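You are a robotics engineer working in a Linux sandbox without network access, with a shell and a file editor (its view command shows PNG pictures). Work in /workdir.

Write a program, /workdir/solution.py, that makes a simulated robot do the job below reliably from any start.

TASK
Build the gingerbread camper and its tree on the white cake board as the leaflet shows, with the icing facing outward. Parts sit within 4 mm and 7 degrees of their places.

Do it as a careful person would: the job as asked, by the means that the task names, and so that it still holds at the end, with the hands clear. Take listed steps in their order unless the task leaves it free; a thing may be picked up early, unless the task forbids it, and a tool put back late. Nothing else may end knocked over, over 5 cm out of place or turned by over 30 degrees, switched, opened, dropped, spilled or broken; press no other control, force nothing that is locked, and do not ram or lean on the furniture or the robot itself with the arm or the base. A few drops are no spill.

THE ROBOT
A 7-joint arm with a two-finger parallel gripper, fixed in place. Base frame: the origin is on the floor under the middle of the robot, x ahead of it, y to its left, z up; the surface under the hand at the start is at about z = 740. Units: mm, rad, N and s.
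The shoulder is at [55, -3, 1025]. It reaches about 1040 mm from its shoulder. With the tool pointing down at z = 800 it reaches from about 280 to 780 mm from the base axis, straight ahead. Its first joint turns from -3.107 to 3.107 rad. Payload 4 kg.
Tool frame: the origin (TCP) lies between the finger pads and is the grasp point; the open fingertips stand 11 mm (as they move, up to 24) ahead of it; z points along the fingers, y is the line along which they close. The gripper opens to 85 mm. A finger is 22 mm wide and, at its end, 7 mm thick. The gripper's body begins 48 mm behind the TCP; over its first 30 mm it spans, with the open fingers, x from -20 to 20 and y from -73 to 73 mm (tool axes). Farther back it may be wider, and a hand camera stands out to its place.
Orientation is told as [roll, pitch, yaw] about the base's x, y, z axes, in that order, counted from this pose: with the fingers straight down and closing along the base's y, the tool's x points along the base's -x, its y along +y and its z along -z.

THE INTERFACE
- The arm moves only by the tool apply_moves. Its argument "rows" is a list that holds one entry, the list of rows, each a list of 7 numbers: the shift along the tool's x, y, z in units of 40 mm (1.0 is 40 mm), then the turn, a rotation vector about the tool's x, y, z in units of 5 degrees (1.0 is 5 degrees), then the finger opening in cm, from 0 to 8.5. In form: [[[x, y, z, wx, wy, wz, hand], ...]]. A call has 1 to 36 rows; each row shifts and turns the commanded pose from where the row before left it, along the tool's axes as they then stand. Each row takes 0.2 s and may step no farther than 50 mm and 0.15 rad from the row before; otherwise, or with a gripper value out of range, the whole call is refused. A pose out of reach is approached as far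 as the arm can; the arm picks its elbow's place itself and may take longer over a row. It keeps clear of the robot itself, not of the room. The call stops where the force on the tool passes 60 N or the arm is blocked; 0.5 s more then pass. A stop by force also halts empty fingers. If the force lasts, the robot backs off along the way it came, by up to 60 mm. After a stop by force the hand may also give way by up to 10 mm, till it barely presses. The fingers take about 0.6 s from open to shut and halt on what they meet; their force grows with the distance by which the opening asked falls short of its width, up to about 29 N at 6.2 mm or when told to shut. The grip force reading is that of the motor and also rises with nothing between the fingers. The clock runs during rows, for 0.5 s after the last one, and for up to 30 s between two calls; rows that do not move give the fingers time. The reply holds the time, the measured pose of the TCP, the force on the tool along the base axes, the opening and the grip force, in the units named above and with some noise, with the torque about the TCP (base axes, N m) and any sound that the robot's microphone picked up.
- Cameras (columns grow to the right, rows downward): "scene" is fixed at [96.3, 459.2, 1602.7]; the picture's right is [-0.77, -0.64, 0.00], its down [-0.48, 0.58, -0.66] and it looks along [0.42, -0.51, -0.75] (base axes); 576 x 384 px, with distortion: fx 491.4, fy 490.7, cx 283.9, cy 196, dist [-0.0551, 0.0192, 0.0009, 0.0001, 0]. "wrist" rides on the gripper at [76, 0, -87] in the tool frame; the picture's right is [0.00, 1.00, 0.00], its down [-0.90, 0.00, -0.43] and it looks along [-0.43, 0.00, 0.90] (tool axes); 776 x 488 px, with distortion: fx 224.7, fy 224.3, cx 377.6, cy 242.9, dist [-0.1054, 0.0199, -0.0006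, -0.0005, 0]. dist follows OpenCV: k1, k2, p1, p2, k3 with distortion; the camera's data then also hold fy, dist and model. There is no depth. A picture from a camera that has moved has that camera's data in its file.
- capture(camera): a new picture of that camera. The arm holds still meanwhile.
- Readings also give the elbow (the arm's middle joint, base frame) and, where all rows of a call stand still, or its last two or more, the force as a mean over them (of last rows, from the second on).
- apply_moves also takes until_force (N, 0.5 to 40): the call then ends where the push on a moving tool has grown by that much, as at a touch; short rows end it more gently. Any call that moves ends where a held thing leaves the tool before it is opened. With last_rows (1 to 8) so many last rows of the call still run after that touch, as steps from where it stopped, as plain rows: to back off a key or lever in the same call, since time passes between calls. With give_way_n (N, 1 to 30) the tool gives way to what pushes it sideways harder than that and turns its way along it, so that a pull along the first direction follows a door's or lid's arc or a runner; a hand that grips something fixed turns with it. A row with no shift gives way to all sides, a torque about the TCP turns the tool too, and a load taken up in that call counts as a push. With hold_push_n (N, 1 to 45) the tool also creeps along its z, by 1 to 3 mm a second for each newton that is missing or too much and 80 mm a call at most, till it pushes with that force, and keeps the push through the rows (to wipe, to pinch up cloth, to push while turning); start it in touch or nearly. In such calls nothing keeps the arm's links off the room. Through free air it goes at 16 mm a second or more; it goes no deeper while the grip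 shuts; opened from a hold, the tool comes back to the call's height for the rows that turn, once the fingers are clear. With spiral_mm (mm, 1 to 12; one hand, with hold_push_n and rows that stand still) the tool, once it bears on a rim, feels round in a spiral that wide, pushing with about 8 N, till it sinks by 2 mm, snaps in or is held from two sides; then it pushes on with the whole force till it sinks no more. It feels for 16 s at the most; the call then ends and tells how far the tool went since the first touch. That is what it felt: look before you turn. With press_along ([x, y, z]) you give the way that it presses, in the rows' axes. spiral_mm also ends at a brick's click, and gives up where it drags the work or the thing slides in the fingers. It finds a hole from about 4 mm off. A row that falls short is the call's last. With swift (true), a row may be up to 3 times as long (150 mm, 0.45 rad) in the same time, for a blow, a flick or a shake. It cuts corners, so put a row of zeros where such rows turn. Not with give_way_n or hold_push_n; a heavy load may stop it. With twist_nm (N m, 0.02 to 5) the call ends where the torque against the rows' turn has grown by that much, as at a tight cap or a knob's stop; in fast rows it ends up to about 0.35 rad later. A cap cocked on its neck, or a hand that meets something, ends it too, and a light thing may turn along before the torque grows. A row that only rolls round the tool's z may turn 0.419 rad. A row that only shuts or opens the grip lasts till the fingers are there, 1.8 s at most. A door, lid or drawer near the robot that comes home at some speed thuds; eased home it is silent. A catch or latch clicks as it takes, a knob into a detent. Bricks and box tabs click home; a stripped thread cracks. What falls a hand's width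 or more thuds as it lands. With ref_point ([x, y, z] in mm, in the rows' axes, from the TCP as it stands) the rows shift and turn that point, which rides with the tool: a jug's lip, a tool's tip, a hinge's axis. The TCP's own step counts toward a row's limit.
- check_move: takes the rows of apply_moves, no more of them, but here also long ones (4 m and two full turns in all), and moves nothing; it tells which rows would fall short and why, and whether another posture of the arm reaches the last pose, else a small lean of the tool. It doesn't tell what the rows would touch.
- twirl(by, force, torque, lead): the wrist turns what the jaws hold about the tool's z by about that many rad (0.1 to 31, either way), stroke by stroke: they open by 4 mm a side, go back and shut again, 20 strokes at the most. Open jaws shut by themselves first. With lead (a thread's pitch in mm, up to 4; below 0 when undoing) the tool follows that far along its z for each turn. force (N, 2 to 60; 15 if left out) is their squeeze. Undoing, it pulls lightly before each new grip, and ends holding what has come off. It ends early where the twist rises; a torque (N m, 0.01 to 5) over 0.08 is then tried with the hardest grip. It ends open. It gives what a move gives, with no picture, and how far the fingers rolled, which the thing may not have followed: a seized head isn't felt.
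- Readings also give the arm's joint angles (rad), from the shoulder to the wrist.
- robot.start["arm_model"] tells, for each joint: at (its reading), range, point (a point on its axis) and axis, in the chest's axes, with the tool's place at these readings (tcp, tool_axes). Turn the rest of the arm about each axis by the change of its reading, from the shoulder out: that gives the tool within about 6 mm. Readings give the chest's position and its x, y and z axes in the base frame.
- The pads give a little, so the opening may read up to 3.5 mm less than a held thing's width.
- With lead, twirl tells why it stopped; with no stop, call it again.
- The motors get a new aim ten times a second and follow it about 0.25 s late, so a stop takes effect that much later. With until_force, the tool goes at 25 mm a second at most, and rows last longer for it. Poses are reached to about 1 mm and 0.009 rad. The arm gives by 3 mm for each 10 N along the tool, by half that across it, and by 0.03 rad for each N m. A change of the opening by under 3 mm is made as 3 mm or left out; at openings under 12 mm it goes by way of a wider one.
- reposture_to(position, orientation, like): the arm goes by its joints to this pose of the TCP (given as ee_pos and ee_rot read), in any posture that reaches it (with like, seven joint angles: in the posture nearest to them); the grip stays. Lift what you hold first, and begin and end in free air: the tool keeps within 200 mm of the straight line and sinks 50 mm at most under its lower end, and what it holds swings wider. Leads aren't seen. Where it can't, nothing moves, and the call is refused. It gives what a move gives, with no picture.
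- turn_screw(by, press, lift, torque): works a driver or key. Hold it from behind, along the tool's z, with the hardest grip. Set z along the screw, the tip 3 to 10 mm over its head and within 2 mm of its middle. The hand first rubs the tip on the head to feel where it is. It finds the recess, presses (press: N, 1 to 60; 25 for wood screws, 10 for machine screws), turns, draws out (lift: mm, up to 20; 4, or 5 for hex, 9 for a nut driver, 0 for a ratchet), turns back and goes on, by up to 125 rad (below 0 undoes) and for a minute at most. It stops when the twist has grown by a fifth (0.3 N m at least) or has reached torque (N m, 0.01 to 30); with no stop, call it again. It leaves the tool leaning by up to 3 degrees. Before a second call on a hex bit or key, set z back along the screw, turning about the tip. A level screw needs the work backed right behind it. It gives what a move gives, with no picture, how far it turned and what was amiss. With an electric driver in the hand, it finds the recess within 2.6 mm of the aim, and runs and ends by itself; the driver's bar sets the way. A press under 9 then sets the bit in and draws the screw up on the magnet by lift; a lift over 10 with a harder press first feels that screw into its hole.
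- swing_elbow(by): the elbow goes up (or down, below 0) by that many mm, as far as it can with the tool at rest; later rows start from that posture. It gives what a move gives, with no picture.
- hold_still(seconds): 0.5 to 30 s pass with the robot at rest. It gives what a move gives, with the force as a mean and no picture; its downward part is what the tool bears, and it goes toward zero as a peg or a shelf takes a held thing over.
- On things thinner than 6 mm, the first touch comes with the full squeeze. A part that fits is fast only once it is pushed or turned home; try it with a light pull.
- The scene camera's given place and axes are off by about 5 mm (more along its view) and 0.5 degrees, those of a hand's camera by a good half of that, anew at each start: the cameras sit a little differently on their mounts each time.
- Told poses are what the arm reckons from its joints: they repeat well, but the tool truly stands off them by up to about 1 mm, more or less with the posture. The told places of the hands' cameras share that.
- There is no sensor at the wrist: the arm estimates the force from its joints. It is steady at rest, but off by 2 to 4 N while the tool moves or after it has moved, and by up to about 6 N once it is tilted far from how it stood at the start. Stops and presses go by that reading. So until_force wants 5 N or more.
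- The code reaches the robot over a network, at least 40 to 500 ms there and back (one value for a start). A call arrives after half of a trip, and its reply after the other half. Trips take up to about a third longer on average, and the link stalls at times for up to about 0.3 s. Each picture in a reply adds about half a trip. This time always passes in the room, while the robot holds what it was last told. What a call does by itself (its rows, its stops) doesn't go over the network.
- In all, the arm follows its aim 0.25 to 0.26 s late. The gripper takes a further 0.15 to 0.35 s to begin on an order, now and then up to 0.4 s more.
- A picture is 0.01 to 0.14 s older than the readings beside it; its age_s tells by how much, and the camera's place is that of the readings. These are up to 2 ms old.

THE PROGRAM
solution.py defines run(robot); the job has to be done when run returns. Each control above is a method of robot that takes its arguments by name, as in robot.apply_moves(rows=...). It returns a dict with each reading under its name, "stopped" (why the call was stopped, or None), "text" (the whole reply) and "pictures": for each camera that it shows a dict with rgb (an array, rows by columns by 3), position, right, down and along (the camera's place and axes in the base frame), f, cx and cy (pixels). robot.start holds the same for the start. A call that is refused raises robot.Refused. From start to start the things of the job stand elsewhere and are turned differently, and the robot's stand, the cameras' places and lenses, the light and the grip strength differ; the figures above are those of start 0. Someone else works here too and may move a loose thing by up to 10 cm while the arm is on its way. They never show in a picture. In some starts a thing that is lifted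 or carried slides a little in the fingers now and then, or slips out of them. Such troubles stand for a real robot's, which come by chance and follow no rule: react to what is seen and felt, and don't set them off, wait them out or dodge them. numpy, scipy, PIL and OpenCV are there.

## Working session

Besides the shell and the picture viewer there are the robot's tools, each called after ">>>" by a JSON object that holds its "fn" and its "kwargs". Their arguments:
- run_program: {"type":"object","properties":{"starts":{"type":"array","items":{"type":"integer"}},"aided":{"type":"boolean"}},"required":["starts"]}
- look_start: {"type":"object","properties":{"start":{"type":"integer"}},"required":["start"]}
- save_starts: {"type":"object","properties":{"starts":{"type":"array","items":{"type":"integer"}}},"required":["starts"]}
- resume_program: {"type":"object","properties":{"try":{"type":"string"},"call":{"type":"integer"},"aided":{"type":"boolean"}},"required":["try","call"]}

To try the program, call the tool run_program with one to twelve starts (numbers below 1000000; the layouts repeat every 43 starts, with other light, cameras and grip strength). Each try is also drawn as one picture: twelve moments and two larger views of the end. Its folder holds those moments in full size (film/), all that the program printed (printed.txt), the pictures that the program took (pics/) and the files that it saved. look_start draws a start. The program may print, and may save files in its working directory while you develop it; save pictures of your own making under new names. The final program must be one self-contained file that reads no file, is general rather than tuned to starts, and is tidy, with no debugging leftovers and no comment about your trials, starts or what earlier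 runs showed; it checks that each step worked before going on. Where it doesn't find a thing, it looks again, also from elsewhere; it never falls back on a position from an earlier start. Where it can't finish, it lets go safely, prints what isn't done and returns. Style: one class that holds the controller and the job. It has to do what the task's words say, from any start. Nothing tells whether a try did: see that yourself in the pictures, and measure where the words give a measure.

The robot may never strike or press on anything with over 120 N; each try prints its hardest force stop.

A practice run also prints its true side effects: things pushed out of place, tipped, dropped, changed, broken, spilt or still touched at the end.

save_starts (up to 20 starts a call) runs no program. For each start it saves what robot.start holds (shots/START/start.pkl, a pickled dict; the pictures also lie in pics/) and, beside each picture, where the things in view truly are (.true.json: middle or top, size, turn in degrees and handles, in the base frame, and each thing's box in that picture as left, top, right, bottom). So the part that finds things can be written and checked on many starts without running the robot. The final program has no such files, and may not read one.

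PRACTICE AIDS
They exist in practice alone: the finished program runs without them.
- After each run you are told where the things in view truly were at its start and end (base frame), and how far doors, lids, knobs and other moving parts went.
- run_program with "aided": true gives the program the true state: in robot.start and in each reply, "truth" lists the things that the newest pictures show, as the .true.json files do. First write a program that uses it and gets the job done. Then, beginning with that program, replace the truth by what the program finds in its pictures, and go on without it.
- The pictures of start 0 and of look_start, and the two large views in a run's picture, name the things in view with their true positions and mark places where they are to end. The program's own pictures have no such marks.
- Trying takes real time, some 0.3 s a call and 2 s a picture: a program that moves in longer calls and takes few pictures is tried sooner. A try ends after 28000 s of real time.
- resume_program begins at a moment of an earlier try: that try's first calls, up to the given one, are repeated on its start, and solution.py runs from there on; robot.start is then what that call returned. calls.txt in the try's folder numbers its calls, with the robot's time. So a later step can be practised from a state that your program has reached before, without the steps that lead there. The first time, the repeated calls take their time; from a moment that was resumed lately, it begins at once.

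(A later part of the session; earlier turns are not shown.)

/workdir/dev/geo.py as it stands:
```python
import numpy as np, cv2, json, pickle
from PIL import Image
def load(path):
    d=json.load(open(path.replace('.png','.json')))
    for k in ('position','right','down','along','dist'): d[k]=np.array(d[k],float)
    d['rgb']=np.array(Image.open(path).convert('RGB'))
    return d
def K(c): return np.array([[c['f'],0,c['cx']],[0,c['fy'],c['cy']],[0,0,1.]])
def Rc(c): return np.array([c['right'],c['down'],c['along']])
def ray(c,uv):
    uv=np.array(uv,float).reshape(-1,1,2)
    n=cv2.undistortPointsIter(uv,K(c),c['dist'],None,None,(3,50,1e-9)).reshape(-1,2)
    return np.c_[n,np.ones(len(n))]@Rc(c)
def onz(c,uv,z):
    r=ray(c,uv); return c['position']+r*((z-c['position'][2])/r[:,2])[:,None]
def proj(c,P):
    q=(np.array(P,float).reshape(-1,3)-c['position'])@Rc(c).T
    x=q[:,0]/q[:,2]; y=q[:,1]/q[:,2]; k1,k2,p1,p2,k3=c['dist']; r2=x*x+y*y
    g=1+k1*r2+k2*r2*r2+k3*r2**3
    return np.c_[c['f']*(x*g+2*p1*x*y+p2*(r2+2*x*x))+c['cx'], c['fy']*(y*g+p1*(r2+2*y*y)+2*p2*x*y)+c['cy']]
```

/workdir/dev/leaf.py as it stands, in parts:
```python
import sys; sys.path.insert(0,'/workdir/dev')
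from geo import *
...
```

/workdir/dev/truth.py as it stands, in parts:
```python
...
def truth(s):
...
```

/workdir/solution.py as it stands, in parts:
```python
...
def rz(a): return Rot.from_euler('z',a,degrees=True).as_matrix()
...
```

>>> {"fn": "run_program", "kwargs": {"starts": [0]}}

```text
start 0: the program ran to its end; ended at 175 s after 149 calls; force stops 0; side effects: none; picture: runs/004_start0/film.png
truly, at the start (base frame, mm): slotted cake board middle [482.0, -109.0, 751.0], turned -18.0 degrees; door side cookie middle [454.0, 194.0, 801.0], turned -72.0 degrees; window side cookie middle [525.0, 218.0, 801.0], turned 108.0 degrees; end wall cookie middle [581.0, 287.0, 793.0], turned -72.0 degrees; chocolate wheel cookie middle [365.0, -360.0, 771.0], turned -93.0 degrees; end wall cookie middle [611.0, 196.0, 793.0], turned -72.0 degrees; chocolate wheel cookie middle [360.0, -452.0, 771.0], turned -93.0 degrees; roof cookie middle [569.0, -335.0, 751.0], turned 179.0 degrees; red gumdrop middle [314.0, -458.0, 772.0], turned -93.0 degrees; green gumdrop middle [321.0, -349.0, 772.0], turned -93.0 degrees; yellow gumdrop middle [318.0, -404.0, 772.0], turned -93.0 degrees; forked tree cookie middle [420.0, -364.0, 792.0], turned -93.0 degrees; pointed tree cookie middle [415.0, -456.0, 796.0], turned -93.0 degrees; small cookie holder middle [373.0, -407.0, 751.0], turned -93.0 degrees
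truly, at the end (base frame, mm): slotted cake board middle [482.0, -109.0, 751.0], turned -18.0 degrees; door side cookie middle [454.0, 194.0, 801.0], turned -72.0 degrees; window side cookie middle [525.0, 218.0, 801.0], turned 108.0 degrees; end wall cookie middle [581.0, 287.0, 793.0], turned -72.0 degrees; end wall cookie middle [611.0, 196.0, 793.0], turned -72.0 degrees; roof cookie middle [569.0, -335.0, 751.0], turned 179.0 degrees; forked tree cookie middle [420.0, -364.0, 792.0], turned -93.0 degrees; small cookie holder middle [373.0, -407.0, 751.0], turned -93.0 degrees; leaflet middle [787.0, -144.0, 873.0], turned -89.0 degrees
 1.07 -0.29  0.3 ] [0.   0.   0.21] F [0.2, -1.0, -0.1] w 85.1 0.0 q [-0.337, 0.934, 0.387, 1.274, -0.368, 1.004, -0.805]
go [ 605.  -335.6  793. ] err [ 1.21  0.13 -0.1 ] [-0.23  0.23  0.31] F [-0.4, -0.9, 0.3] w 85.1 0.2 q [-0.262, 1.101, 0.726, 1.028, -0.674, 1.227, -2.244]
  hold [ 605.  -335.6  793. ] err [1.81 0.43 0.6 ] [0.   0.   0.31] F [0.3, -1.2, -1.4] w 85.1 0.0 q [-0.265, 1.1, 0.724, 1.026, -0.675, 1.229, -2.244]
go [ 605.  -335.6  793. ] err [1.81 0.43 0.7 ] [0.   0.   0.31] F [0.4, -1.1, -1.4] w 60.5 0.1 q [-0.265, 1.1, 0.724, 1.026, -0.675, 1.229, -2.244]
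go [ 605.  -335.6  793. ] err [1.81 0.43 0.7 ] [0.   0.   0.31] F [0.4, -1.1, -1.4] w 60.5 0.0 q [-0.265, 1.1, 0.724, 1.026, -0.675, 1.229, -2.244]
go [ 605.  -335.6  793. ] err [1.81 0.43 0.7 ] [0.   0.   0.31] F [0.4, -1.2, -1.4] w 40.3 0.0 q [-0.265, 1.1, 0.724, 1.026, -0.675, 1.229, -2.244]
go [ 605.  -335.6  793. ] err [1.81 0.43 0.7 ] [0.   0.   0.31] F [0.4, -1.1, -1.4] w 40.3 0.0 q [-0.265, 1.1, 0.724, 1.026, -0.675, 1.229, -2.244]
go [ 605.  -335.6  793. ] err [1.81 0.43 0.7 ] [0.   0.   0.31] F [0.4, -1.1, -1.4] w 30.4 0.1 q [-0.265, 1.1, 0.724, 1.026, -0.675, 1.229, -2.244]
go [ 605.  -335.6  793. ] err [1.81 0.43 0.7 ] [0.   0.   0.31] F [0.4, -1.1, -1.5] w 30.4 0.0 q [-0.265, 1.1, 0.724, 1.026, -0.675, 1.229, -2.244]
go [ 605.  -335.6  793. ] err [1.81 0.43 0.7 ] [0.   0.   0.31] F [0.5, -1.1, -1.4] w 20.5 0.0 q [-0.265, 1.1, 0.724, 1.026, -0.675, 1.229, -2.244]
go [ 605.  -335.6  793. ] err [1.81 0.43 0.7 ] [0.   0.   0.31] F [0.4, -1.1, -1.5] w 20.5 0.0 q [-0.265, 1.1, 0.724, 1.026, -0.675, 1.229, -2.244]
go [ 605.  -335.6  793. ] err [1.71 0.33 0.7 ] [0.   0.   0.31] F [0.4, -1.1, -1.5] w 12.5 0.1 q [-0.265, 1.1, 0.724, 1.026, -0.675, 1.229, -2.244]
go [ 605.  -335.6  793. ] err [1.71 0.33 0.6 ] [0.   0.   0.31] F [0.4, -1.2, -1.4] w 12.5 0.0 q [-0.265, 1.1, 0.724, 1.026, -0.675, 1.229, -2.244]
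go [ 605.  -335.6  793. ] err [1.71 0.33 0.6 ] [0.   0.   0.31] F [0.4, -1.1, -1.5] w 6.4 0.0 q [-0.265, 1.1, 0.724, 1.026, -0.675, 1.229, -2.244]
go [ 605.  -335.6  793. ] err [1.71 0.33 0.7 ] [0.   0.   0.31] F [0.4, -1.1, -1.5] w 6.4 0.0 q [-0.265, 1.1, 0.724, 1.026, -0.675, 1.229, -2.244]
go [ 605.  -335.6  793. ] err [1.71 0.33 0.7 ] [0.   0.   0.31] F [0.4, -1.1, -1.5] w 0.0 23.4 q [-0.265, 1.1, 0.724, 1.026, -0.675, 1.229, -2.244]
go [ 605.  -335.6  793. ] err [1.71 0.33 0.6 ] [0.   0.   0.31] F [0.4, -1.1, -1.5] w 0.0 23.3 q [-0.265, 1.1, 0.724, 1.026, -0.675, 1.229, -2.244]
```

```bash
cd /workdir; head -50 runs/004_start0/printed.txt | cut -c1-400 | sed 's/ w 85.1 0\..//' ; ls runs/004_start0/pics/*.png | xargs -n1 basename | tr '\n' ' '; cat runs/004_start0/pics/019_wrist.json
```

```text
go [ 482. -109. 1000.] err [-0.3  0.2 -0.3] [0. 0. 0.] F [0.4, -0.2, 0.4] q [-0.382, 0.353, -0.176, 1.587, 0.065, 1.21, -2.946]
go [ 482. -109.  900.] err [-0.7 -0.1  0.1] [ 0.08 -0.15 -0.01] F [0.0, -1.3, 1.1] q [-0.447, 0.478, -0.269, 1.765, 0.152, 0.918, -2.555]
hold [ 482. -109.  900.] err [-0.7 -0.1  0.2] [ 0.08 -0.15 -0.01] F [0.0, -1.2, 1.1] q [-0.447, 0.478, -0.269, 1.765, 0.152, 0.918, -2.555]
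hold [ 482. -109.  900.] err [-0.7 -0.1  0.2] [ 0.08 -0.15 -0.01] F [0.0, -1.2, 1.0] q [-0.447, 0.478, -0.269, 1.765, 0.152, 0.918, -2.555]
hold [ 482. -109.  900.] err [-0.7 -0.1  0.2] [ 0.08 -0.15 -0.01] F [0.1, -1.3, 1.1] q [-0.447, 0.478, -0.269, 1.765, 0.152, 0.918, -2.555]
go [ 482.2 -108.8  900.2] err [-0.1  0.4  0. ] [ 0.08 -0.15 -0.01] F [0.0, -1.4, -0.3] q [-0.445, 0.478, -0.269, 1.763, 0.152, 0.918, -2.557]
go [ 482.4 -108.6  900.4] err [-0.4  0.1 -0.4] [ 0.08 -0.15 -0.01] F [-0.1, -1.4, -0.3] q [-0.445, 0.478, -0.269, 1.763, 0.152, 0.918, -2.557]
go [ 482.6 -108.4  900.6] err [-0.5 -0.1 -0.5] [ 0.08 -0.15 -0.01] F [0.0, -1.3, -0.3] q [-0.445, 0.478, -0.269, 1.763, 0.152, 0.918, -2.557]
go [ 483.1 -107.9  901.1] err [-0.2  0.3 -0.1] [ 0.08 -0.15 -0.01] F [1.5, -1.2, -0.3] q [-0.442, 0.478, -0.269, 1.759, 0.152, 0.922, -2.559]
go [ 483.6 -107.4  901.6] err [ 0.1  0.3 -0.3] [ 0.08 -0.15 -0.01] F [1.0, -0.6, -0.4] q [-0.44, 0.478, -0.269, 1.758, 0.152, 0.923, -2.56]
go [ 483.1 -107.9  901.1] err [-0.4 -0.1  0.1] [ 0.08 -0.15 -0.01] F [-0.2, -0.6, -1.1] q [-0.443, 0.478, -0.269, 1.759, 0.152, 0.922, -2.559]
go [ 482.6 -108.4  900.6] err [-0.6 -0.2 -0.2] [ 0.08 -0.15 -0.01] F [-0.1, -0.6, -0.3] q [-0.443, 0.478, -0.267, 1.763, 0.152, 0.918, -2.557]
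go [ 482.4 -108.6  900.4] err [-0.4  0.2 -0.1] [ 0.08 -0.15 -0.01] F [-0.1, -0.5, -0.2] q [-0.443, 0.478, -0.267, 1.763, 0.152, 0.918, -2.557]
go [ 482.2 -108.8  900.2] err [-0.2  0.4  0.2] [ 0.08 -0.15 -0.01] F [-0.1, -0.5, -0.3] q [-0.443, 0.478, -0.267, 1.763, 0.152, 0.918, -2.557]
go [ 482. -109.  900.] err [-0.8 -0.2  0.2] [ 0.08 -0.15 -0.01] F [-0.5, -0.7, -0.7] q [-0.447, 0.476, -0.267, 1.765, 0.15, 0.916, -2.555]
{'stopped': None, 'text': 'would fall short: row 3, 4 (row 3: joint 6, 7 at its end (1 is at the shoulder); short by 2.0 mm and 1.187 rad; another posture of the arm reaches the last pose)', 'would fall short': 'row 3, 4 (row 3: joint 6, 7 at its end (1 is at the shoulder); short by 2.0 mm and 1.187 rad; another posture of the arm reaches the last pose)', 'pictures': {}}
go [523.  -88.1 873. ] err [-0.39  0.32  0.  ] [ 0.    0.   -0.01] F [-0.2, 0.1, 0.6] q [-0.349, 0.585, -0.239, 1.674, 0.168, 0.902, -2.627]
  hold [523.  -88.1 873. ] err [-0.49  0.12  0.1 ] [0.05 0.03 0.1 ] F [0.4, 0.0, -0.3] q [-0.349, 0.585, -0.239, 1.674, 0.168, 0.904, -2.625]
go [498.6 -72.8 798. ] err [-0.81  0.16  0.  ] [0.05 0.03 0.1 ] F [0.7, -0.4, -1.3] q [-0.314, 0.668, -0.215, 1.838, 0.218, 0.658, -2.698]
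  hold [498.6 -72.8 798. ] err [-0.51  0.06 -0.2 ] [0.05 0.03 0.1 ] F [0.9, -0.3, -1.1] q [-0.314, 0.67, -0.215, 1.838, 0.218, 0.658, -2.698]
go [496.2 -65.3 873. ] err [-0.31 -0.15 -0.4 ] [ 0.07 -0.14  0.19] F [0.0, -1.0, -1.1] q [-0.478, 0.567, -0.48, 1.775, 0.326, 0.876, -2.03]
  hold [496.2 -65.3 873. ] err [-0.31  0.15 -0.6 ] [ 0.07 -0.14  0.08] F [0.2, -1.2, -0.8] q [-0.478, 0.567, -0.48, 1.775, 0.326, 0.876, -2.032]
go [466.  -44.9 798. ] err [-0.72 -0.57 -0.7 ] [ 0.11 -0.04  0.19] F [0.4, -0.1, -0.7] q [-0.4, 0.649, -0.407, 1.96, 0.424, 0.616, -2.166]
  hold [466.  -44.9 798. ] err [-0.62 -0.77 -0.3 ] [ 0.07 -0.14  0.08] F [0.4, -0.1, -0.6] q [-0.401, 0.648, -0.407, 1.96, 0.424, 0.616, -2.166]
go [461.1 -68.  873. ] err [-0.22 -0.59  0.1 ] [-0.2 -0.1  0.4] F [-0.2, 0.0, -1.1] q [-0.674, 0.567, -0.726, 1.883, 0.487, 0.874, -1.389]
  hold [461.1 -68.  873. ] err [-0.42 -0.29 -0.1 ] [-0.1  -0.05  0.17] F [-0.3, 0.0, -1.1] q [-0.672, 0.567, -0.726, 1.883, 0.487, 0.874, -1.393]
go [423.3 -48.3 798. ] err [-0.89 -0.31 -0.4 ] [-0.1  -0.05  0.28] F [-0.3, -1.4, 0.0] q [-0.562, 0.637, -0.597, 2.093, 0.642, 0.597, -1.588]
  hold [423.3 -48.3 798. ] err [-0.59  0.19 -0.1 ] [-0.1  -0.05  0.17] F [-0.3, -1.8, -0.3] q [-0.56, 0.637, -0.597, 2.091, 0.641, 0.599, -1.588]
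go [438.3 -94.8 873. ] err [-0.95 -0.11  0.3 ] [-0.25 -0.04  0.2 ] F [0.2, 0.2, -0.6] q [-0.899, 0.627, -0.965, 1.936, 0.654, 0.927, -0.707]
  hold [438.3 -94.8 873. ] err [-0.75 -0.01 -0.1 ] [-0.31 -0.02 -0.03] F [0.2, 0.5, -0.5] q [-0.897, 0.628, -0.963, 1.936, 0.654, 0.927, -0.709]
go [395.5 -80.9 798. ] err [-1.05  0.18 -0.9 ] [-0.2  -0.06 -0.03] F [0.6, 1.1, -0.2] q [-0.812, 0.691, -0.819, 2.157, 0.867, 0.663, -0.939]
  hold [395.5 -80.9 798. ] err [-0.75  0.08 -0.5 ] [-0.31 -0.02 -0.03] F [0.4, 1.0, 0.0] q [-0.812, 0.691, -0.819, 2.157, 0.867, 0.663, -0.937]
go [ 441.  -129.9  873. ] err [-0.61 -0.42 -0.4 ] [ 0.2   0.1  -0.09] F [0.3, 0.5, -0.3] q [-1.059, 0.771, -1.162, 1.887, 0.817, 1.063, 0.023]
  hold [ 441.  -129.9  873. ] err [-0.61 -0.22 -0.4 ] [ 0.2   0.1  -0.21] F [0.3, 0.2, 0.0] q [-1.058, 0.77, -1.162, 1.887, 0.815, 1.063, 0.019]
go [ 398.8 -123.6  798. ] err [-1.22  0.11 -0.6 ] [ 0.15  0.21 -0.21] F [1.0, -1.1, -0.1] q [-1.031, 0.826, -1.023, 2.1, 1.005, 0.833, -0.155]
  hold [ 398.8 -123.6  798. ] err [-0.72 -0.19 -0.1 ] [ 0.2   0.1  -0.21] F [1.1, -1.2, -0.3] q [-1.033, 0.824, -1.025, 2.1, 1.005, 0.834, -0.155]
go [ 467.8 -152.7  873. ] err [-0.39 -0.35 -0.9 ] [ 0.11 -0.04  0.17] F [0.4, -0.1, -0.2] q [-1.079, 0.916, -1.281, 1.778, 0.942, 1.215, 0.775]
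  hold [ 467.8 -152.7  873. ] err [-0.49 -0.55 -0.9 ] [ 0.  0. -0.] F [0.2, -0.3, -0.4] q [-1.079, 0.915, -1.281, 1.78, 0.944, 1.215, 0.771]
go [ 431.4 -151.4  798. ] err [-0.41  0.14 -0.7 ] [ 0.  0. -0.] F [0.3, -0.6, 0.2] q [-1.1, 0.995, -1.187, 1.967, 1.114, 1.047, 0.63]
  hold [ 431.4 -151.4  798. ] err [-0.61  0.14 -0.5 ] [ 0.  0. -0.] F [0.4, -0.7, 0.0] q [-1.1, 0.993, -1.187, 1.967, 1.114, 1.045, 0.63]
go [ 502.9 -150.   873. ] err [-0.38  0.39 -0.6 ] [0.15 0.21 0.09] F [-0.2, -0.5, -1.0] q [-1.016, 1.044, -1.382, 1.663, 1.047, 1.363, 1.503]
  hold [ 502.9 -150.   873. ] err [-0.58  0.19 -0.6 ] [ 0.05  0.15 -0.03] F [-0.3, -0.7, -1.1] q [-1.018, 1.042, -1.382, 1.667, 1.049, 1.361, 1.501]
go [ 474.1 -148.1  798. ] err [-0.34  0.08 -0.8 ] [ 0.05  0.15 -0.08] F [0.7, -0.6, 0.2] q [-1.047, 1.133, -1.3, 1.833, 1.189, 1.222, 1.384]
  hold [ 474.1 -148.1  798. ] err [-0.14  0.08 -0.1 ] [0.05 0.15 0.03] F [0.9, -0.8, 0.2] q [-1.045, 1.131, -1.302, 1.833, 1.189, 1.222, 1.384]
go [ 537.7 -196.5  798. ] err [-0.09 -0.21 -1.1 ] [-0.    0.36  0.23] F [0.1, 0.5, -0.6] q [-0.965, 1.129, -1.166, 1.548, 1.086, 1.223, 0.86]
  hold [ 537.7 -196.5  798. ] err [-0.19 -0.21 -0.6 ] [-0.04  0.25  0.4 ] F [0.3, 0.7, -1.4] q [-0.967, 1.127, -1.166, 1.55, 1.087, 1.222, 0.86]
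go [ 495.3 -113.3  798. ] err [-0.41 -0.07 -0.9 ] [-0.22  0.07  0.09] F [0.8, -1.7, -1.2] q [-0.792, 0.869, -0.873, 1.805, 0.853, 0.897, -0.799]
  hold [ 495.3 -113.3  798. ] err [-0.21 -0.27 -1.  ] [-0.13  0.16  0.32] F [0.9, -1.6, -1.3] q [-0.792, 0.871, -0.874, 1.803, 0.853, 0.897, -0.796]
go [578.5 -71.  798. ] err [ 0.12  0.75 -0.6 ] [0.04 0.11 0.02] F [0.1, 0.4, 1.1] q [-0.421, 0.848, -0.49, 1.538, 0.475, 0.88, -2.121]
  hold [578.5 -71.  798. ] err [-0.18  0.55 -0.6 ] [0.04 0.11 0.19] F [0.0, 0.3, 1.2] q [-0.422, 0.846, -0.49, 1.538, 0.475, 0.878, -2.117]
000_scene.png 000_wrist.png 022_wrist.png 026_wrist.png 029_wrist.png 033_wrist.png 036_wrist.png 040_wrist.png 043_wrist.png 047_wrist.png 050_wrist.png 054_wrist.png 057_wrist.png 061_wrist.png 064_wrist.png 068_wrist.png 071_wrist.png 075_wrist.png 079_wrist.png 084_wrist.png 087_wrist.png 091_wrist.png 095_wrist.png 101_wrist.png 105_wrist.png 111_wrist.png 114_wrist.png 118_wrist.png 123_wrist.png 126_wrist.png 130_wrist.png 133_wrist.png 137_wrist.png 141_wrist.png 145_wrist.png 148_wrist.png 152_wrist.png 155_wrist.png 158_wrist.png 162_wrist.png 165_wrist.png 168_wrist.png 171_wrist.png 175_wrist.png cat: runs/004_start0/pics/019_wrist.json: No such file or directory
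```

```bash
cd /workdir; python3 - <<'E'
import sys; sys.path.insert(0,'/workdir/dev')
from geo import *; from base import *; from truth import *
for s in range(6):
    d=pickle.load(open(f'/workdir/shots/{s}/start.pkl','rb')); c=d['pictures']['wrist']
    Rt=np.array(d['arm_model']['tool_axes']).T
    print(np.round(Rt.T@(c['position']-d['ee_pos']),2),np.round(Rc(c)@Rt,4).tolist(),c['f'],c['cx'],c['cy'],c['dist'])
def rect(c,pose,z,xr,yr,s=4):
    U,V=np.meshgrid(np.arange(xr[0],xr[1],1/s),np.arange(yr[1],yr[0],-1/s))
    P=np.c_[np.c_[U.ravel(),V.ravel()]@rz(pose[2]).T+pose[:2],np.full(U.size,z)]
    uv=proj(c,P).reshape(U.shape+(2,)).astype(np.float32)
    im=cv2.remap(c['rgb'],uv[...,0],uv[...,1],cv2.INTER_CUBIC)
    for x in range(int(np.ceil(xr[0]/20))*20,xr[1],20):
        cv2.line(im,(int((x-xr[0])*s),0),(int((x-xr[0])*s),8),(0,0,255)); cv2.putText(im,str(x),(int((x-xr[0])*s)-10,20),0,.4,(0,0,255))
    for y in range(int(np.ceil(yr[0]/20))*20,yr[1],20):
        cv2.line(im,(0,int((yr[1]-y)*s)),(8,int((yr[1]-y)*s)),(0,0,255)); cv2.putText(im,str(y),(10,int((yr[1]-y)*s)+4),0,.4,(0,0,255))
    return im
t=truth(0)
a=rect(load('runs/004_start0/pics/040_wrist.png'),t['board'],762,(-150,150),(-95,95))
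b=rect(load('runs/004_start0/pics/145_wrist.png'),t['roof'],747,(-90,90),(-60,60),6.6667)
Image.fromarray(np.vstack([a,b[:,:1200]])).save('tmp/a.png')
E
```

```text
[ 76.52  -0.48 -86.68] [[0.0001, 1.0, -0.0004], [-0.9022, -0.0, -0.4313], [-0.4313, 0.0004, 0.9022]] 224.7 377.6 242.9 [-0.1054  0.0199 -0.0006 -0.0005  0.    ]
[ 7.546e+01 -1.000e-02 -8.654e+01] [[-0.0001, 1.0, 0.0], [-0.9035, -0.0002, -0.4286], [-0.4287, 0.0, 0.9035]] 224.7 377.6 242.9 [-0.1054  0.0199 -0.0006 -0.0005  0.    ]
[ 7.704e+01 -8.000e-02 -8.656e+01] [[-0.0014, 1.0, -0.0008], [-0.9031, -0.0016, -0.4294], [-0.4294, 0.0001, 0.9031]] 224.7 377.6 242.9 [-0.1054  0.0199 -0.0006 -0.0005  0.    ]
[ 76.59  -0.39 -86.6 ] [[0.0008, 1.0, -0.0003], [-0.9027, 0.0007, -0.4304], [-0.4304, 0.0007, 0.9027]] 224.7 377.6 242.9 [-0.1054  0.0199 -0.0006 -0.0005  0.    ]
[ 76.87   0.24 -86.43] [[0.0001, 1.0, 0.0003], [-0.9029, 0.0001, -0.4298], [-0.4298, -0.0003, 0.9029]] 224.7 377.6 242.9 [-0.1054  0.0199 -0.0006 -0.0005  0.    ]
[ 75.62  -0.32 -86.48] [[0.0001, 1.0, 0.0018], [-0.9025, 0.0008, -0.4307], [-0.4307, -0.0015, 0.9025]] 224.7 377.6 242.9 [-0.1054  0.0199 -0.0006 -0.0005  0.    ]
```

View /workdir/tmp/a.png

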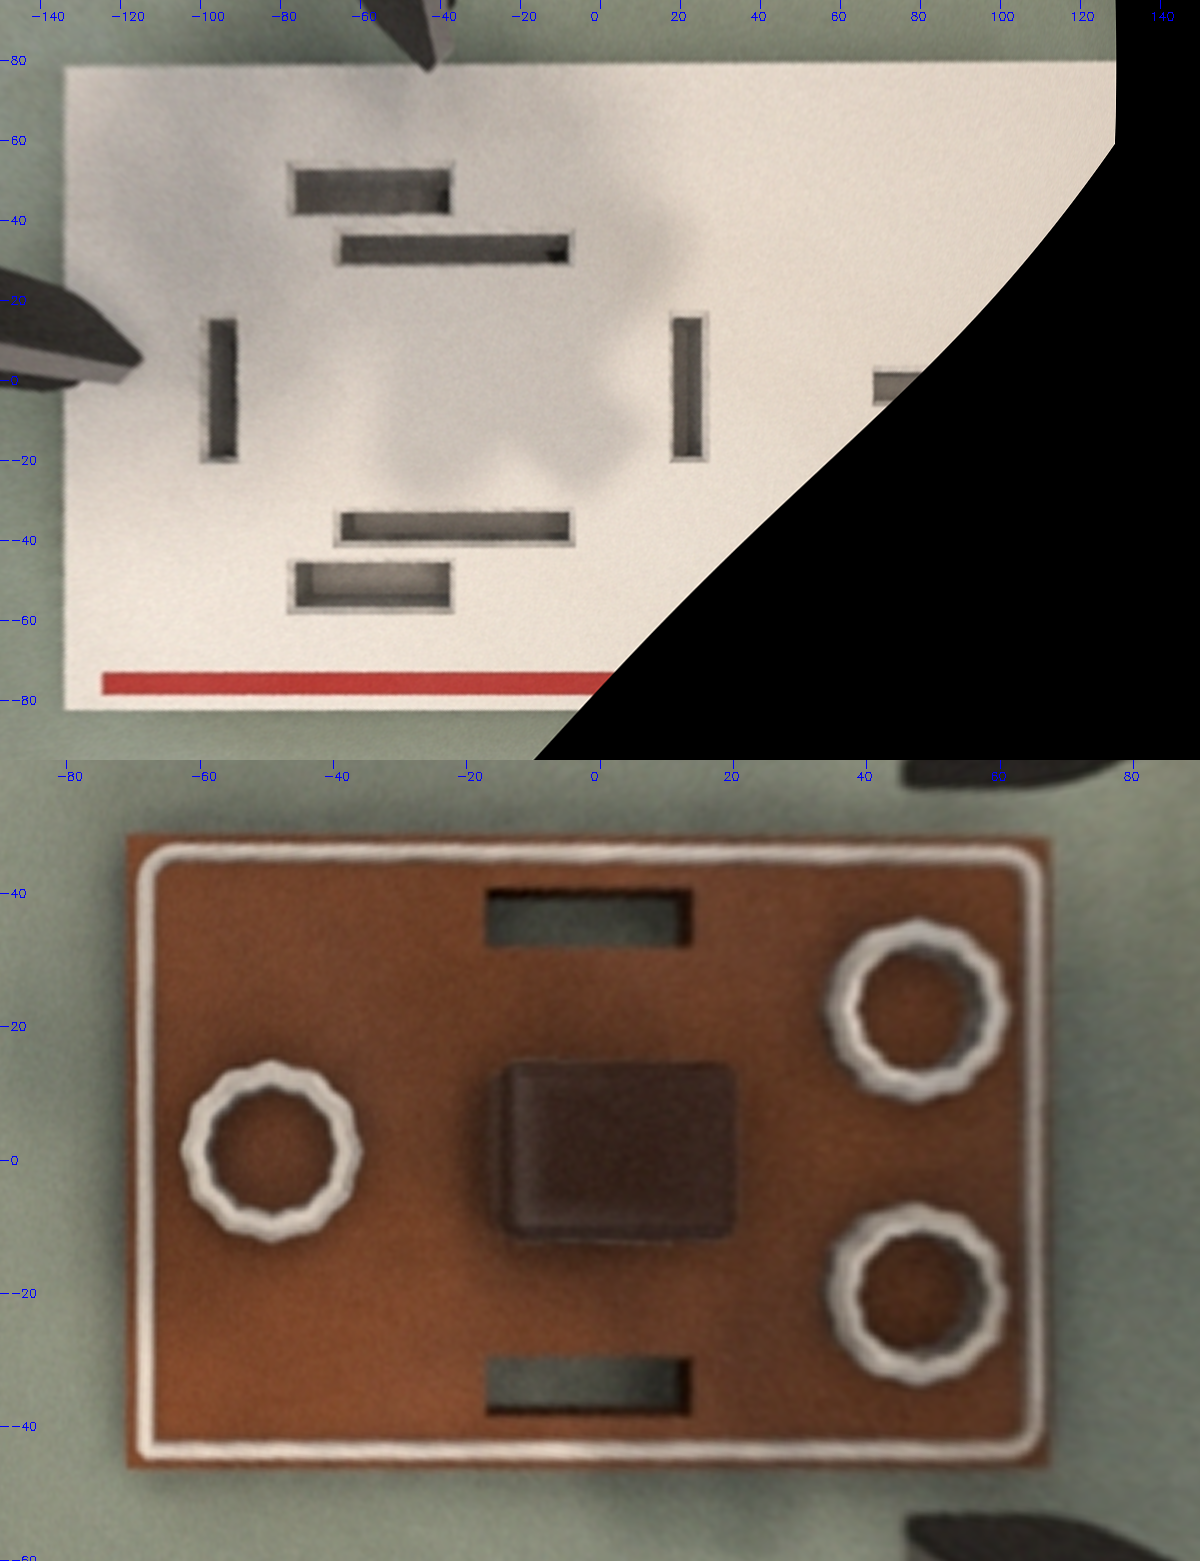

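```bash
cd /workdir; cat > dev/bundle.py <<'E'
import sys; sys.path.insert(0,'/workdir/dev')
from geo import *; from truth import *
from scipy.spatial.transform import Rotation as Rot
from scipy.ndimage import map_coordinates
from scipy.optimize import least_squares
def fix(c,e):
    d=dict(c); R=Rc(c); d['position']=c['position']+R.T@e[:3]
    R2=Rot.from_rotvec(np.radians(e[3:6])).as_matrix().T@R
    d['right'],d['down'],d['along']=R2
    if len(e)>6:
        d['f']=c['f']+e[6]; d['fy']=c['fy']+e[6]; d['cx']=c['cx']+e[7]; d['cy']=c['cy']+e[8]; d['dist']=c['dist']+[e[9]/100,e[10]/100,0,0,0]
    return d
def rectpts(x,y,w,h,z,step=4,m=1.5):
    P=[];N=[]
    for (nx,ny) in ((1,0),(-1,0),(0,1),(0,-1)):
        L=h if nx else w
        for t in np.linspace(-L/2+m,L/2-m,max(2,int(L/step))):
            P.append([x+nx*w/2+(t if ny else 0),y+ny*h/2+(t if nx else 0),z]); N.append([nx,ny,0])
    return np.array(P),np.array(N,float)
def world(P,pose): return np.c_[P[:,:2]@rz(pose[2]).T+pose[:2],P[:,2]]
def search(c,Pw,Nw,col,rng):
    Tw=np.cross([0,0,1.],Nw)
    uv=proj(c,Pw); t=proj(c,Pw+Tw*.5)-uv; t/=np.linalg.norm(t,axis=1)[:,None]; n=np.c_[-t[:,1],t[:,0]]
    n*=np.sign(((proj(c,Pw+Nw*.5)-uv)*n).sum(1))[:,None]
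    s=np.arange(-rng-1,rng+1.01,.5)
    X=uv[:,None]+s[None,:,None]*n[:,None]
    img=c['img']
    prof=np.stack([map_coordinates(img[...,k],[X[...,1],X[...,0]],order=1,mode='nearest') for k in range(3)],-1)
    pr=(prof*col[:,None]).sum(-1)
    g=pr[:,:-2]-pr[:,2:]
    k=np.clip(g.argmax(1),1,g.shape[1]-2); i=np.arange(len(k))
    a,b,d=g[i,k-1],g[i,k],g[i,k+1]
    off=s[k+1]+.5*np.clip(.5*(a-d)/(a-2*b+d-1e-9),-1,1)
    dep=(Pw-c['position'])@c['along']
    fing=(uv[:,1]>262)&(np.abs(uv[:,0]-378)>60)|(uv[:,1]>360)
    ok=(b>6)&(np.abs(off)<rng-.5)&(dep>20)&(uv[:,0]>8)&(uv[:,0]<768)&(uv[:,1]>8)&~fing
    return uv+off[:,None]*n,n,ok
def loadv(run,n):
    c=load(f'/workdir/runs/{run}/pics/{n:03d}_wrist.png'); c['img']=cv2.GaussianBlur(c['rgb'].astype(np.float32),(0,0),.7); return c
E
cat > dev/b1.py <<'E'
from bundle import *
ns=[22,26,29,33,36,40,43,47,50,54,57,61,64,68,71,75,79]
V=[loadv('004_start0',n) for n in ns]
t=truth(0)
def model(g):
    P1,N1=rectpts(0,0,280,170,762,6)
    P2,N2=rectpts(g[0],g[1],260+g[2],6+g[3],762.3,6,1.5)
    return np.vstack([P1,P2]),np.vstack([N1,N2]),np.vstack([np.tile([.6,.5,.6],(len(P1),1)),np.tile([0,-.7,-.7],(len(P2),1))])
def run(free,x):
  for rng in (16,10,6,4,3,3):
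    def mod(x):
        P1,N1=rectpts(0,0,280,170,762,6); P2,N2=rectpts(0,0,260,6,762.3,6,1.5)
        P2=P2*[1+x[16]/260,1+x[17]/6,1]+[x[14],x[15],0]; P1=P1+N1*x[18]
        P=np.vstack([P1,P2]); P[:,2]+=x[19]
        return P,np.vstack([N1,N2]),np.vstack([np.tile([.6,.5,.6],(len(P1),1)),np.tile([0,-.7,-.7],(len(P2),1))])
    P,N,C=mod(x)
    M=[search(fix(c,x[3:14]),world(P,x[:3]),world(N,np.r_[0,0,x[2]]),C,rng) for c in V]
    def res(y,split=False):
        z=x.copy(); z[free]=y; P=world(mod(z)[0],z[:3])
        r=[((proj(fix(c,z[3:14]),P[ok])-q[ok])*n[ok]).sum(1) for c,(q,n,ok) in zip(V,M)]
        return r if split else np.concatenate(r)
    r=least_squares(res,x[free],loss='cauchy',f_scale=max(.3,rng/6),x_scale='jac'); x[free]=r.x
  print('pose',np.round(x[:2],2),np.degrees(x[2]).round(3),'cam',x[3:9].round(2),'intr',x[9:14].round(2),'geom',x[14:].round(2),'mad',np.median(np.abs(r.fun)).round(3))
  print([float(np.median(np.abs(q)).round(2)) for q in res(r.x,True)])
  return x
x=np.zeros(20); x[:3]=t['board']; x[15]=-78; x[5]=-5
x=run([0,1,2,3,4,5,6,7,8,14,15,16,17],x)
np.save('/workdir/tmp/cal0.npy',x)
x=run([0,1,2,3,4,5,6,7,8,14,15,16,17,18],x.copy())
x=run([0,1,2,3,4,5,6,7,8,9,10,11,12,13,14,15,16,17],x.copy())
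np.save('/workdir/tmp/cal0i.npy',x)
E
cd dev; time python3 b1.py
```

```text
pose [ 482.79 -109.92] -17.849 cam [-1.06  1.45 -6.6  -0.26  0.07 -0.04] intr [0. 0. 0. 0. 0.] geom [ 1.000e-02 -7.787e+01 -3.800e-01 -2.000e-01  0.000e+00  0.000e+00] mad 0.157
[0.11, 0.09, 0.18, 0.14, 0.09, 0.3, 0.13, 0.22, 0.4, 0.11, 0.16, 0.19, 0.15, 0.15, 0.17, 0.24, 0.11]
pose [ 482.79 -109.92] -17.849 cam [-1.06  1.45 -6.59 -0.26  0.07 -0.04] intr [0. 0. 0. 0. 0.] geom [ 1.000e-02 -7.787e+01 -3.900e-01 -2.000e-01 -0.000e+00  0.000e+00] mad 0.157
[0.11, 0.09, 0.18, 0.15, 0.09, 0.3, 0.14, 0.22, 0.4, 0.11, 0.16, 0.19, 0.15, 0.15, 0.17, 0.25, 0.11]
pose [ 482.79 -109.92] -17.834 cam [-1.41  1.48 -6.73 -0.21  0.04 -0.04] intr [ 0.33 -0.61 -0.22 -0.06  0.03] geom [-6.000e-02 -7.788e+01 -6.100e-01 -2.000e-01 -0.000e+00  0.000e+00] mad 0.153
[0.1, 0.09, 0.19, 0.11, 0.07, 0.24, 0.2, 0.35, 0.3, 0.13, 0.17, 0.13, 0.09, 0.12, 0.25, 0.19, 0.15]
real	0m3.370s
user	0m5.762s
sys	0m0.180s
```

```bash
cd /workdir/dev; cat >> bundle.py <<'E'
def plane(c,O,ex,ey,xr,yr,s=4,tick=10):
    U,V=np.meshgrid(np.arange(xr[0],xr[1],1/s),np.arange(yr[1],yr[0],-1/s))
    P=np.array(O)+U[...,None]*ex+V[...,None]*ey
    uv=proj(c,P.reshape(-1,3)).reshape(U.shape+(2,)).astype(np.float32)
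    im=cv2.remap(c['rgb'],uv[...,0],uv[...,1],cv2.INTER_CUBIC)
    im=(255*(im/255.)**.7).astype(np.uint8)
    for x in range(int(np.ceil(xr[0]/tick))*tick,xr[1],tick):
        cv2.putText(im,str(x),(int((x-xr[0])*s)-10,12),0,.38,(0,0,255))
        for y in range(int(np.ceil(yr[0]/tick))*tick,yr[1],tick): cv2.circle(im,(int(round((x-xr[0])*s)),int(round((yr[1]-y)*s))),1,(0,255,255),-1)
    for y in range(int(np.ceil(yr[0]/tick))*tick,yr[1],tick):
        cv2.putText(im,str(y),(2,int((yr[1]-y)*s)+4),0,.38,(0,0,255))
    return im
def axes(pose): 
    a=pose[2]; return np.array([np.cos(a),np.sin(a),0]),np.array([-np.sin(a),np.cos(a),0])
def tile(ims,W=1500):
    rows=[];cur=[];w=0
    for im in ims:
        if w+im.shape[1]>W and cur: rows.append(cur);cur=[];w=0
        cur.append(im);w+=im.shape[1]
    rows.append(cur)
    H=sum(max(i.shape[0] for i in r) for r in rows); out=np.zeros((H,max(sum(i.shape[1] for i in r) for r in rows),3),np.uint8);y=0
    for r in rows:
        x=0
        for i in r: out[y:y+i.shape[0],x:x+i.shape[1]]=i;x+=i.shape[1]
        y+=max(i.shape[0] for i in r)
    Image.fromarray(out).save('/workdir/tmp/a.png')
E
cat > b2.py <<'E'
from bundle import *
x=np.load('/workdir/tmp/cal0.npy'); cal=x[3:9]; pose=x[:3]
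ns=[26,33,40,47,54,61,68,71,75,79]
V=[fix(loadv('004_start0',n),cal) for n in ns]
# per-view pose from outline, then slots
slots=[(-60,51.5,41,12),(-60,-51.5,41,12),(-38,36.5,60,8),(-38,-36.5,60,8),(-99,0,8,37),(23,0,8,37),(90,0,37,8)]
def vp(c):
    p=pose.copy()
    P1,N1=rectpts(0,0,280,170,762,6); P2,N2=rectpts(0,-78,260,6,762.2,6,1.5)
    P=np.vstack([P1,P2]);N=np.vstack([N1,N2]);C=np.vstack([np.tile([.6,.5,.6],(len(P1),1)),np.tile([0,-.7,-.7],(len(P2),1))])
    q,n,ok=search(c,world(P,p),world(N,np.r_[0,0,p[2]]),C,3)
    return least_squares(lambda y:np.r_[((proj(c,world(P[ok],y))-q[ok])*n[ok]).sum(1),(y-pose)*[1,1,100]],p,loss='cauchy',f_scale=.5).x
PS=[vp(c) for c in V]
print(np.round(np.array(PS)-pose,3)*[1,1,57])
for sl in slots:
    P,N=rectpts(*sl,760.5,2); out=[]
    for side in ((1,0),(-1,0),(0,1),(0,-1)):
        m=(N[:,:2]==side).all(1); A=[]
        for c,p in zip(V,PS):
            Pw=world(P[m],p); Nw=world(N[m],np.r_[0,0,p[2]])
            q,n,ok=search(c,Pw,Nw,np.tile([-.58,-.58,-.58],(m.sum(),1)),5)
            if ok.sum()<2: continue
            w=onz(c,q[ok],762); l=(w[:,:2]-p[:2])@rz(p[2]); v=(c['position']-Pw.mean(0)); sl_=v@Nw[0]/v[2]
            A.append((sl_,np.median(l@np.abs(side))))
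        A=np.array(sorted(A)); m2=np.abs(A[:,0])<.9
        k=np.polyfit(A[m2,0],A[m2,1],1); out.append(f'{k[1]:.2f}(dz {k[0]*sum(side):.1f})')
    print(sl,out)
ex,ey=axes(PS[2]); ims=[plane(V[2],[*PS[2][:2],762],ex,ey,(-110,-10),(-65,25),7)]
ex,ey=axes(PS[8]); ims.append(plane(V[8],[*PS[8][:2],762],ex,ey,(10,120),(-45,45),7))
tile(ims)
E
python3 b2.py
```

```text
[[ 0.194  0.008 -0.   ]
 [-0.12   0.016  0.   ]
 [-0.242 -0.032  0.057]
 [ 0.196  0.125  0.   ]
 [ 0.027 -0.077  0.   ]
 [ 0.204  0.073 -0.   ]
 [ 0.163 -0.093 -0.   ]
 [-0.122 -0.113  0.   ]
 [-0.142 -0.058 -0.   ]
 [-0.084  0.042 -0.057]]
(-60, 51.5, 41, 12) ['-38.40(dz 2.2)', '-79.81(dz 1.8)', '58.32(dz 1.9)', '45.92(dz 1.3)']
(-60, -51.5, 41, 12) ['-38.45(dz 1.9)', '-79.86(dz 1.9)', '-46.73(dz 1.8)', '-58.57(dz 1.8)']
(-38, 36.5, 60, 8) ['-6.65(dz 1.9)', '-67.68(dz 2.2)', '40.69(dz 1.8)', '33.13(dz 2.8)']
(-38, -36.5, 60, 8) ['-6.65(dz 1.9)', '-67.85(dz 2.4)', '-33.35(dz 1.9)', '-40.98(dz 2.1)']
(-99, 0, 8, 37) ['-95.02(dz 1.2)', '-103.10(dz 2.2)', '18.35(dz 2.3)', '-18.98(dz 3.3)']
(23, 0, 8, 37) ['28.69(dz 1.7)', '21.07(dz 1.8)', '18.35(dz 1.8)', '-18.75(dz 2.2)']Traceback (most recent call last):
  File "/workdir/dev/b2.py", line 26, in <module>
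    k=np.polyfit(A[m2,0],A[m2,1],1); out.append(f'{k[1]:.2f}(dz {k[0]*sum(side):.1f})')
    raise TypeError("expected non-empty vector for x")
TypeError: expected non-empty vector for x
```

View /workdir/tmp/a.png

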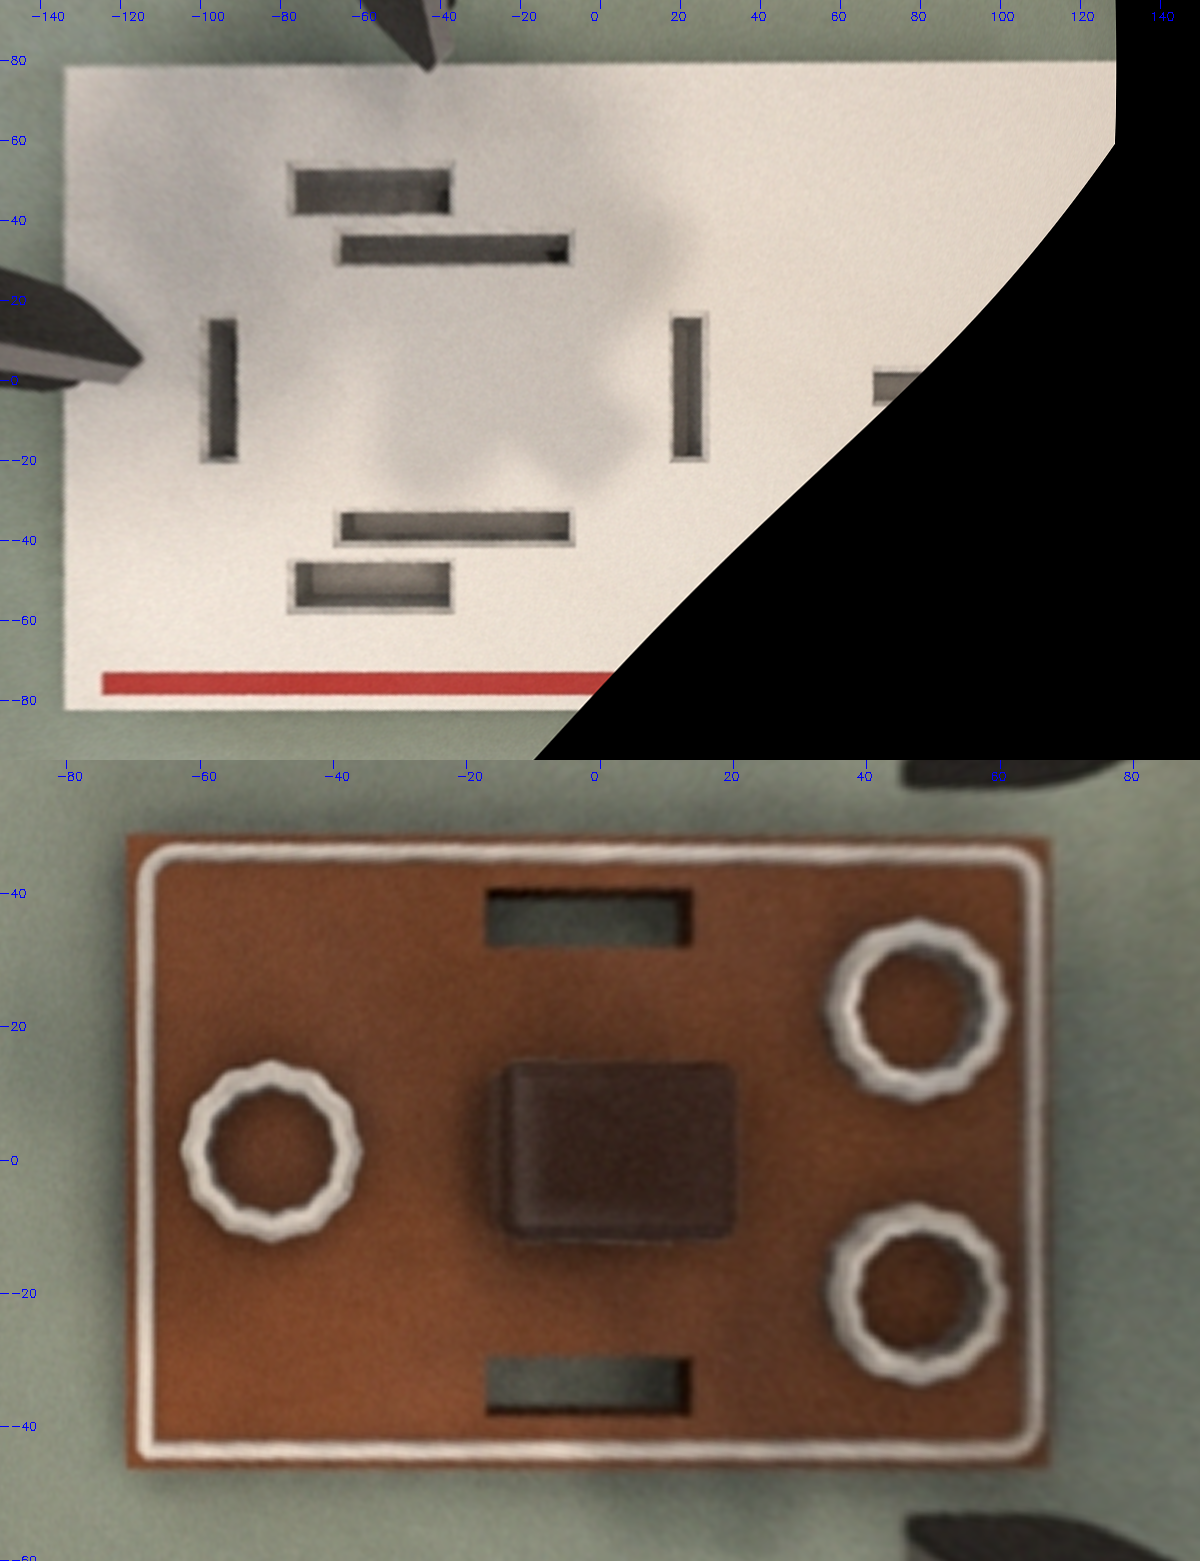

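```bash
cd /workdir/dev; sed -i 's/^slots=.*/slots=[(92,0,37,8)]/; s/m2=np.abs(A\[:,0\])<.9/m2=np.abs(A[:,0])<1.3/' b2.py; python3 b2.py | tail -1; cat > b3.py <<'E'
from bundle import *
x=np.load('/workdir/tmp/cal0.npy'); cal=x[3:9]
t=truth(0); Z=np.array([0,0,1.])
L=t['large']+[.8,-.5,0]; ex,ey=axes(L); O=np.r_[L[:2],762]
ims=[]
c=fix(loadv('004_start0',101),cal); ims.append(plane(c,O-ey*78.5,ex,Z,(-95,95),(-10,100),4))
c=fix(loadv('004_start0',105),cal); ims.append(plane(c,O+ey*71.5,ex,Z,(-95,95),(-10,100),4))
S=t['small']+[.8,-.9,0]; ex,ey=axes(S); O=np.r_[S[:2],762]
c=fix(loadv('004_start0',114),cal); ims.append(plane(c,O+ey*41.5,ex,Z,(0,95),(-10,100),6))
c=fix(loadv('004_start0',118),cal); ims.append(plane(c,O+ey*41.5,ex,Z,(-95,0),(-10,100),6))
c=fix(loadv('004_start0',111),cal); ims.append(plane(c,O-ey*55,ex,Z,(35,75),(-10,30),9))
ims.append(plane(c,O-ey*15.5,ex,Z,(15,75),(-10,40),6))
c=fix(loadv('004_start0',133),cal); ims.append(plane(c,O-ey*4.5,ex,Z,(15,75),(-10,40),6))
tile(ims,1550)
E
python3 b3.py
```

```text
(92, 0, 37, 8) ['111.36(dz 1.6)', '74.44(dz 1.7)', '3.67(dz 1.8)', '-4.04(dz 2.9)']
```

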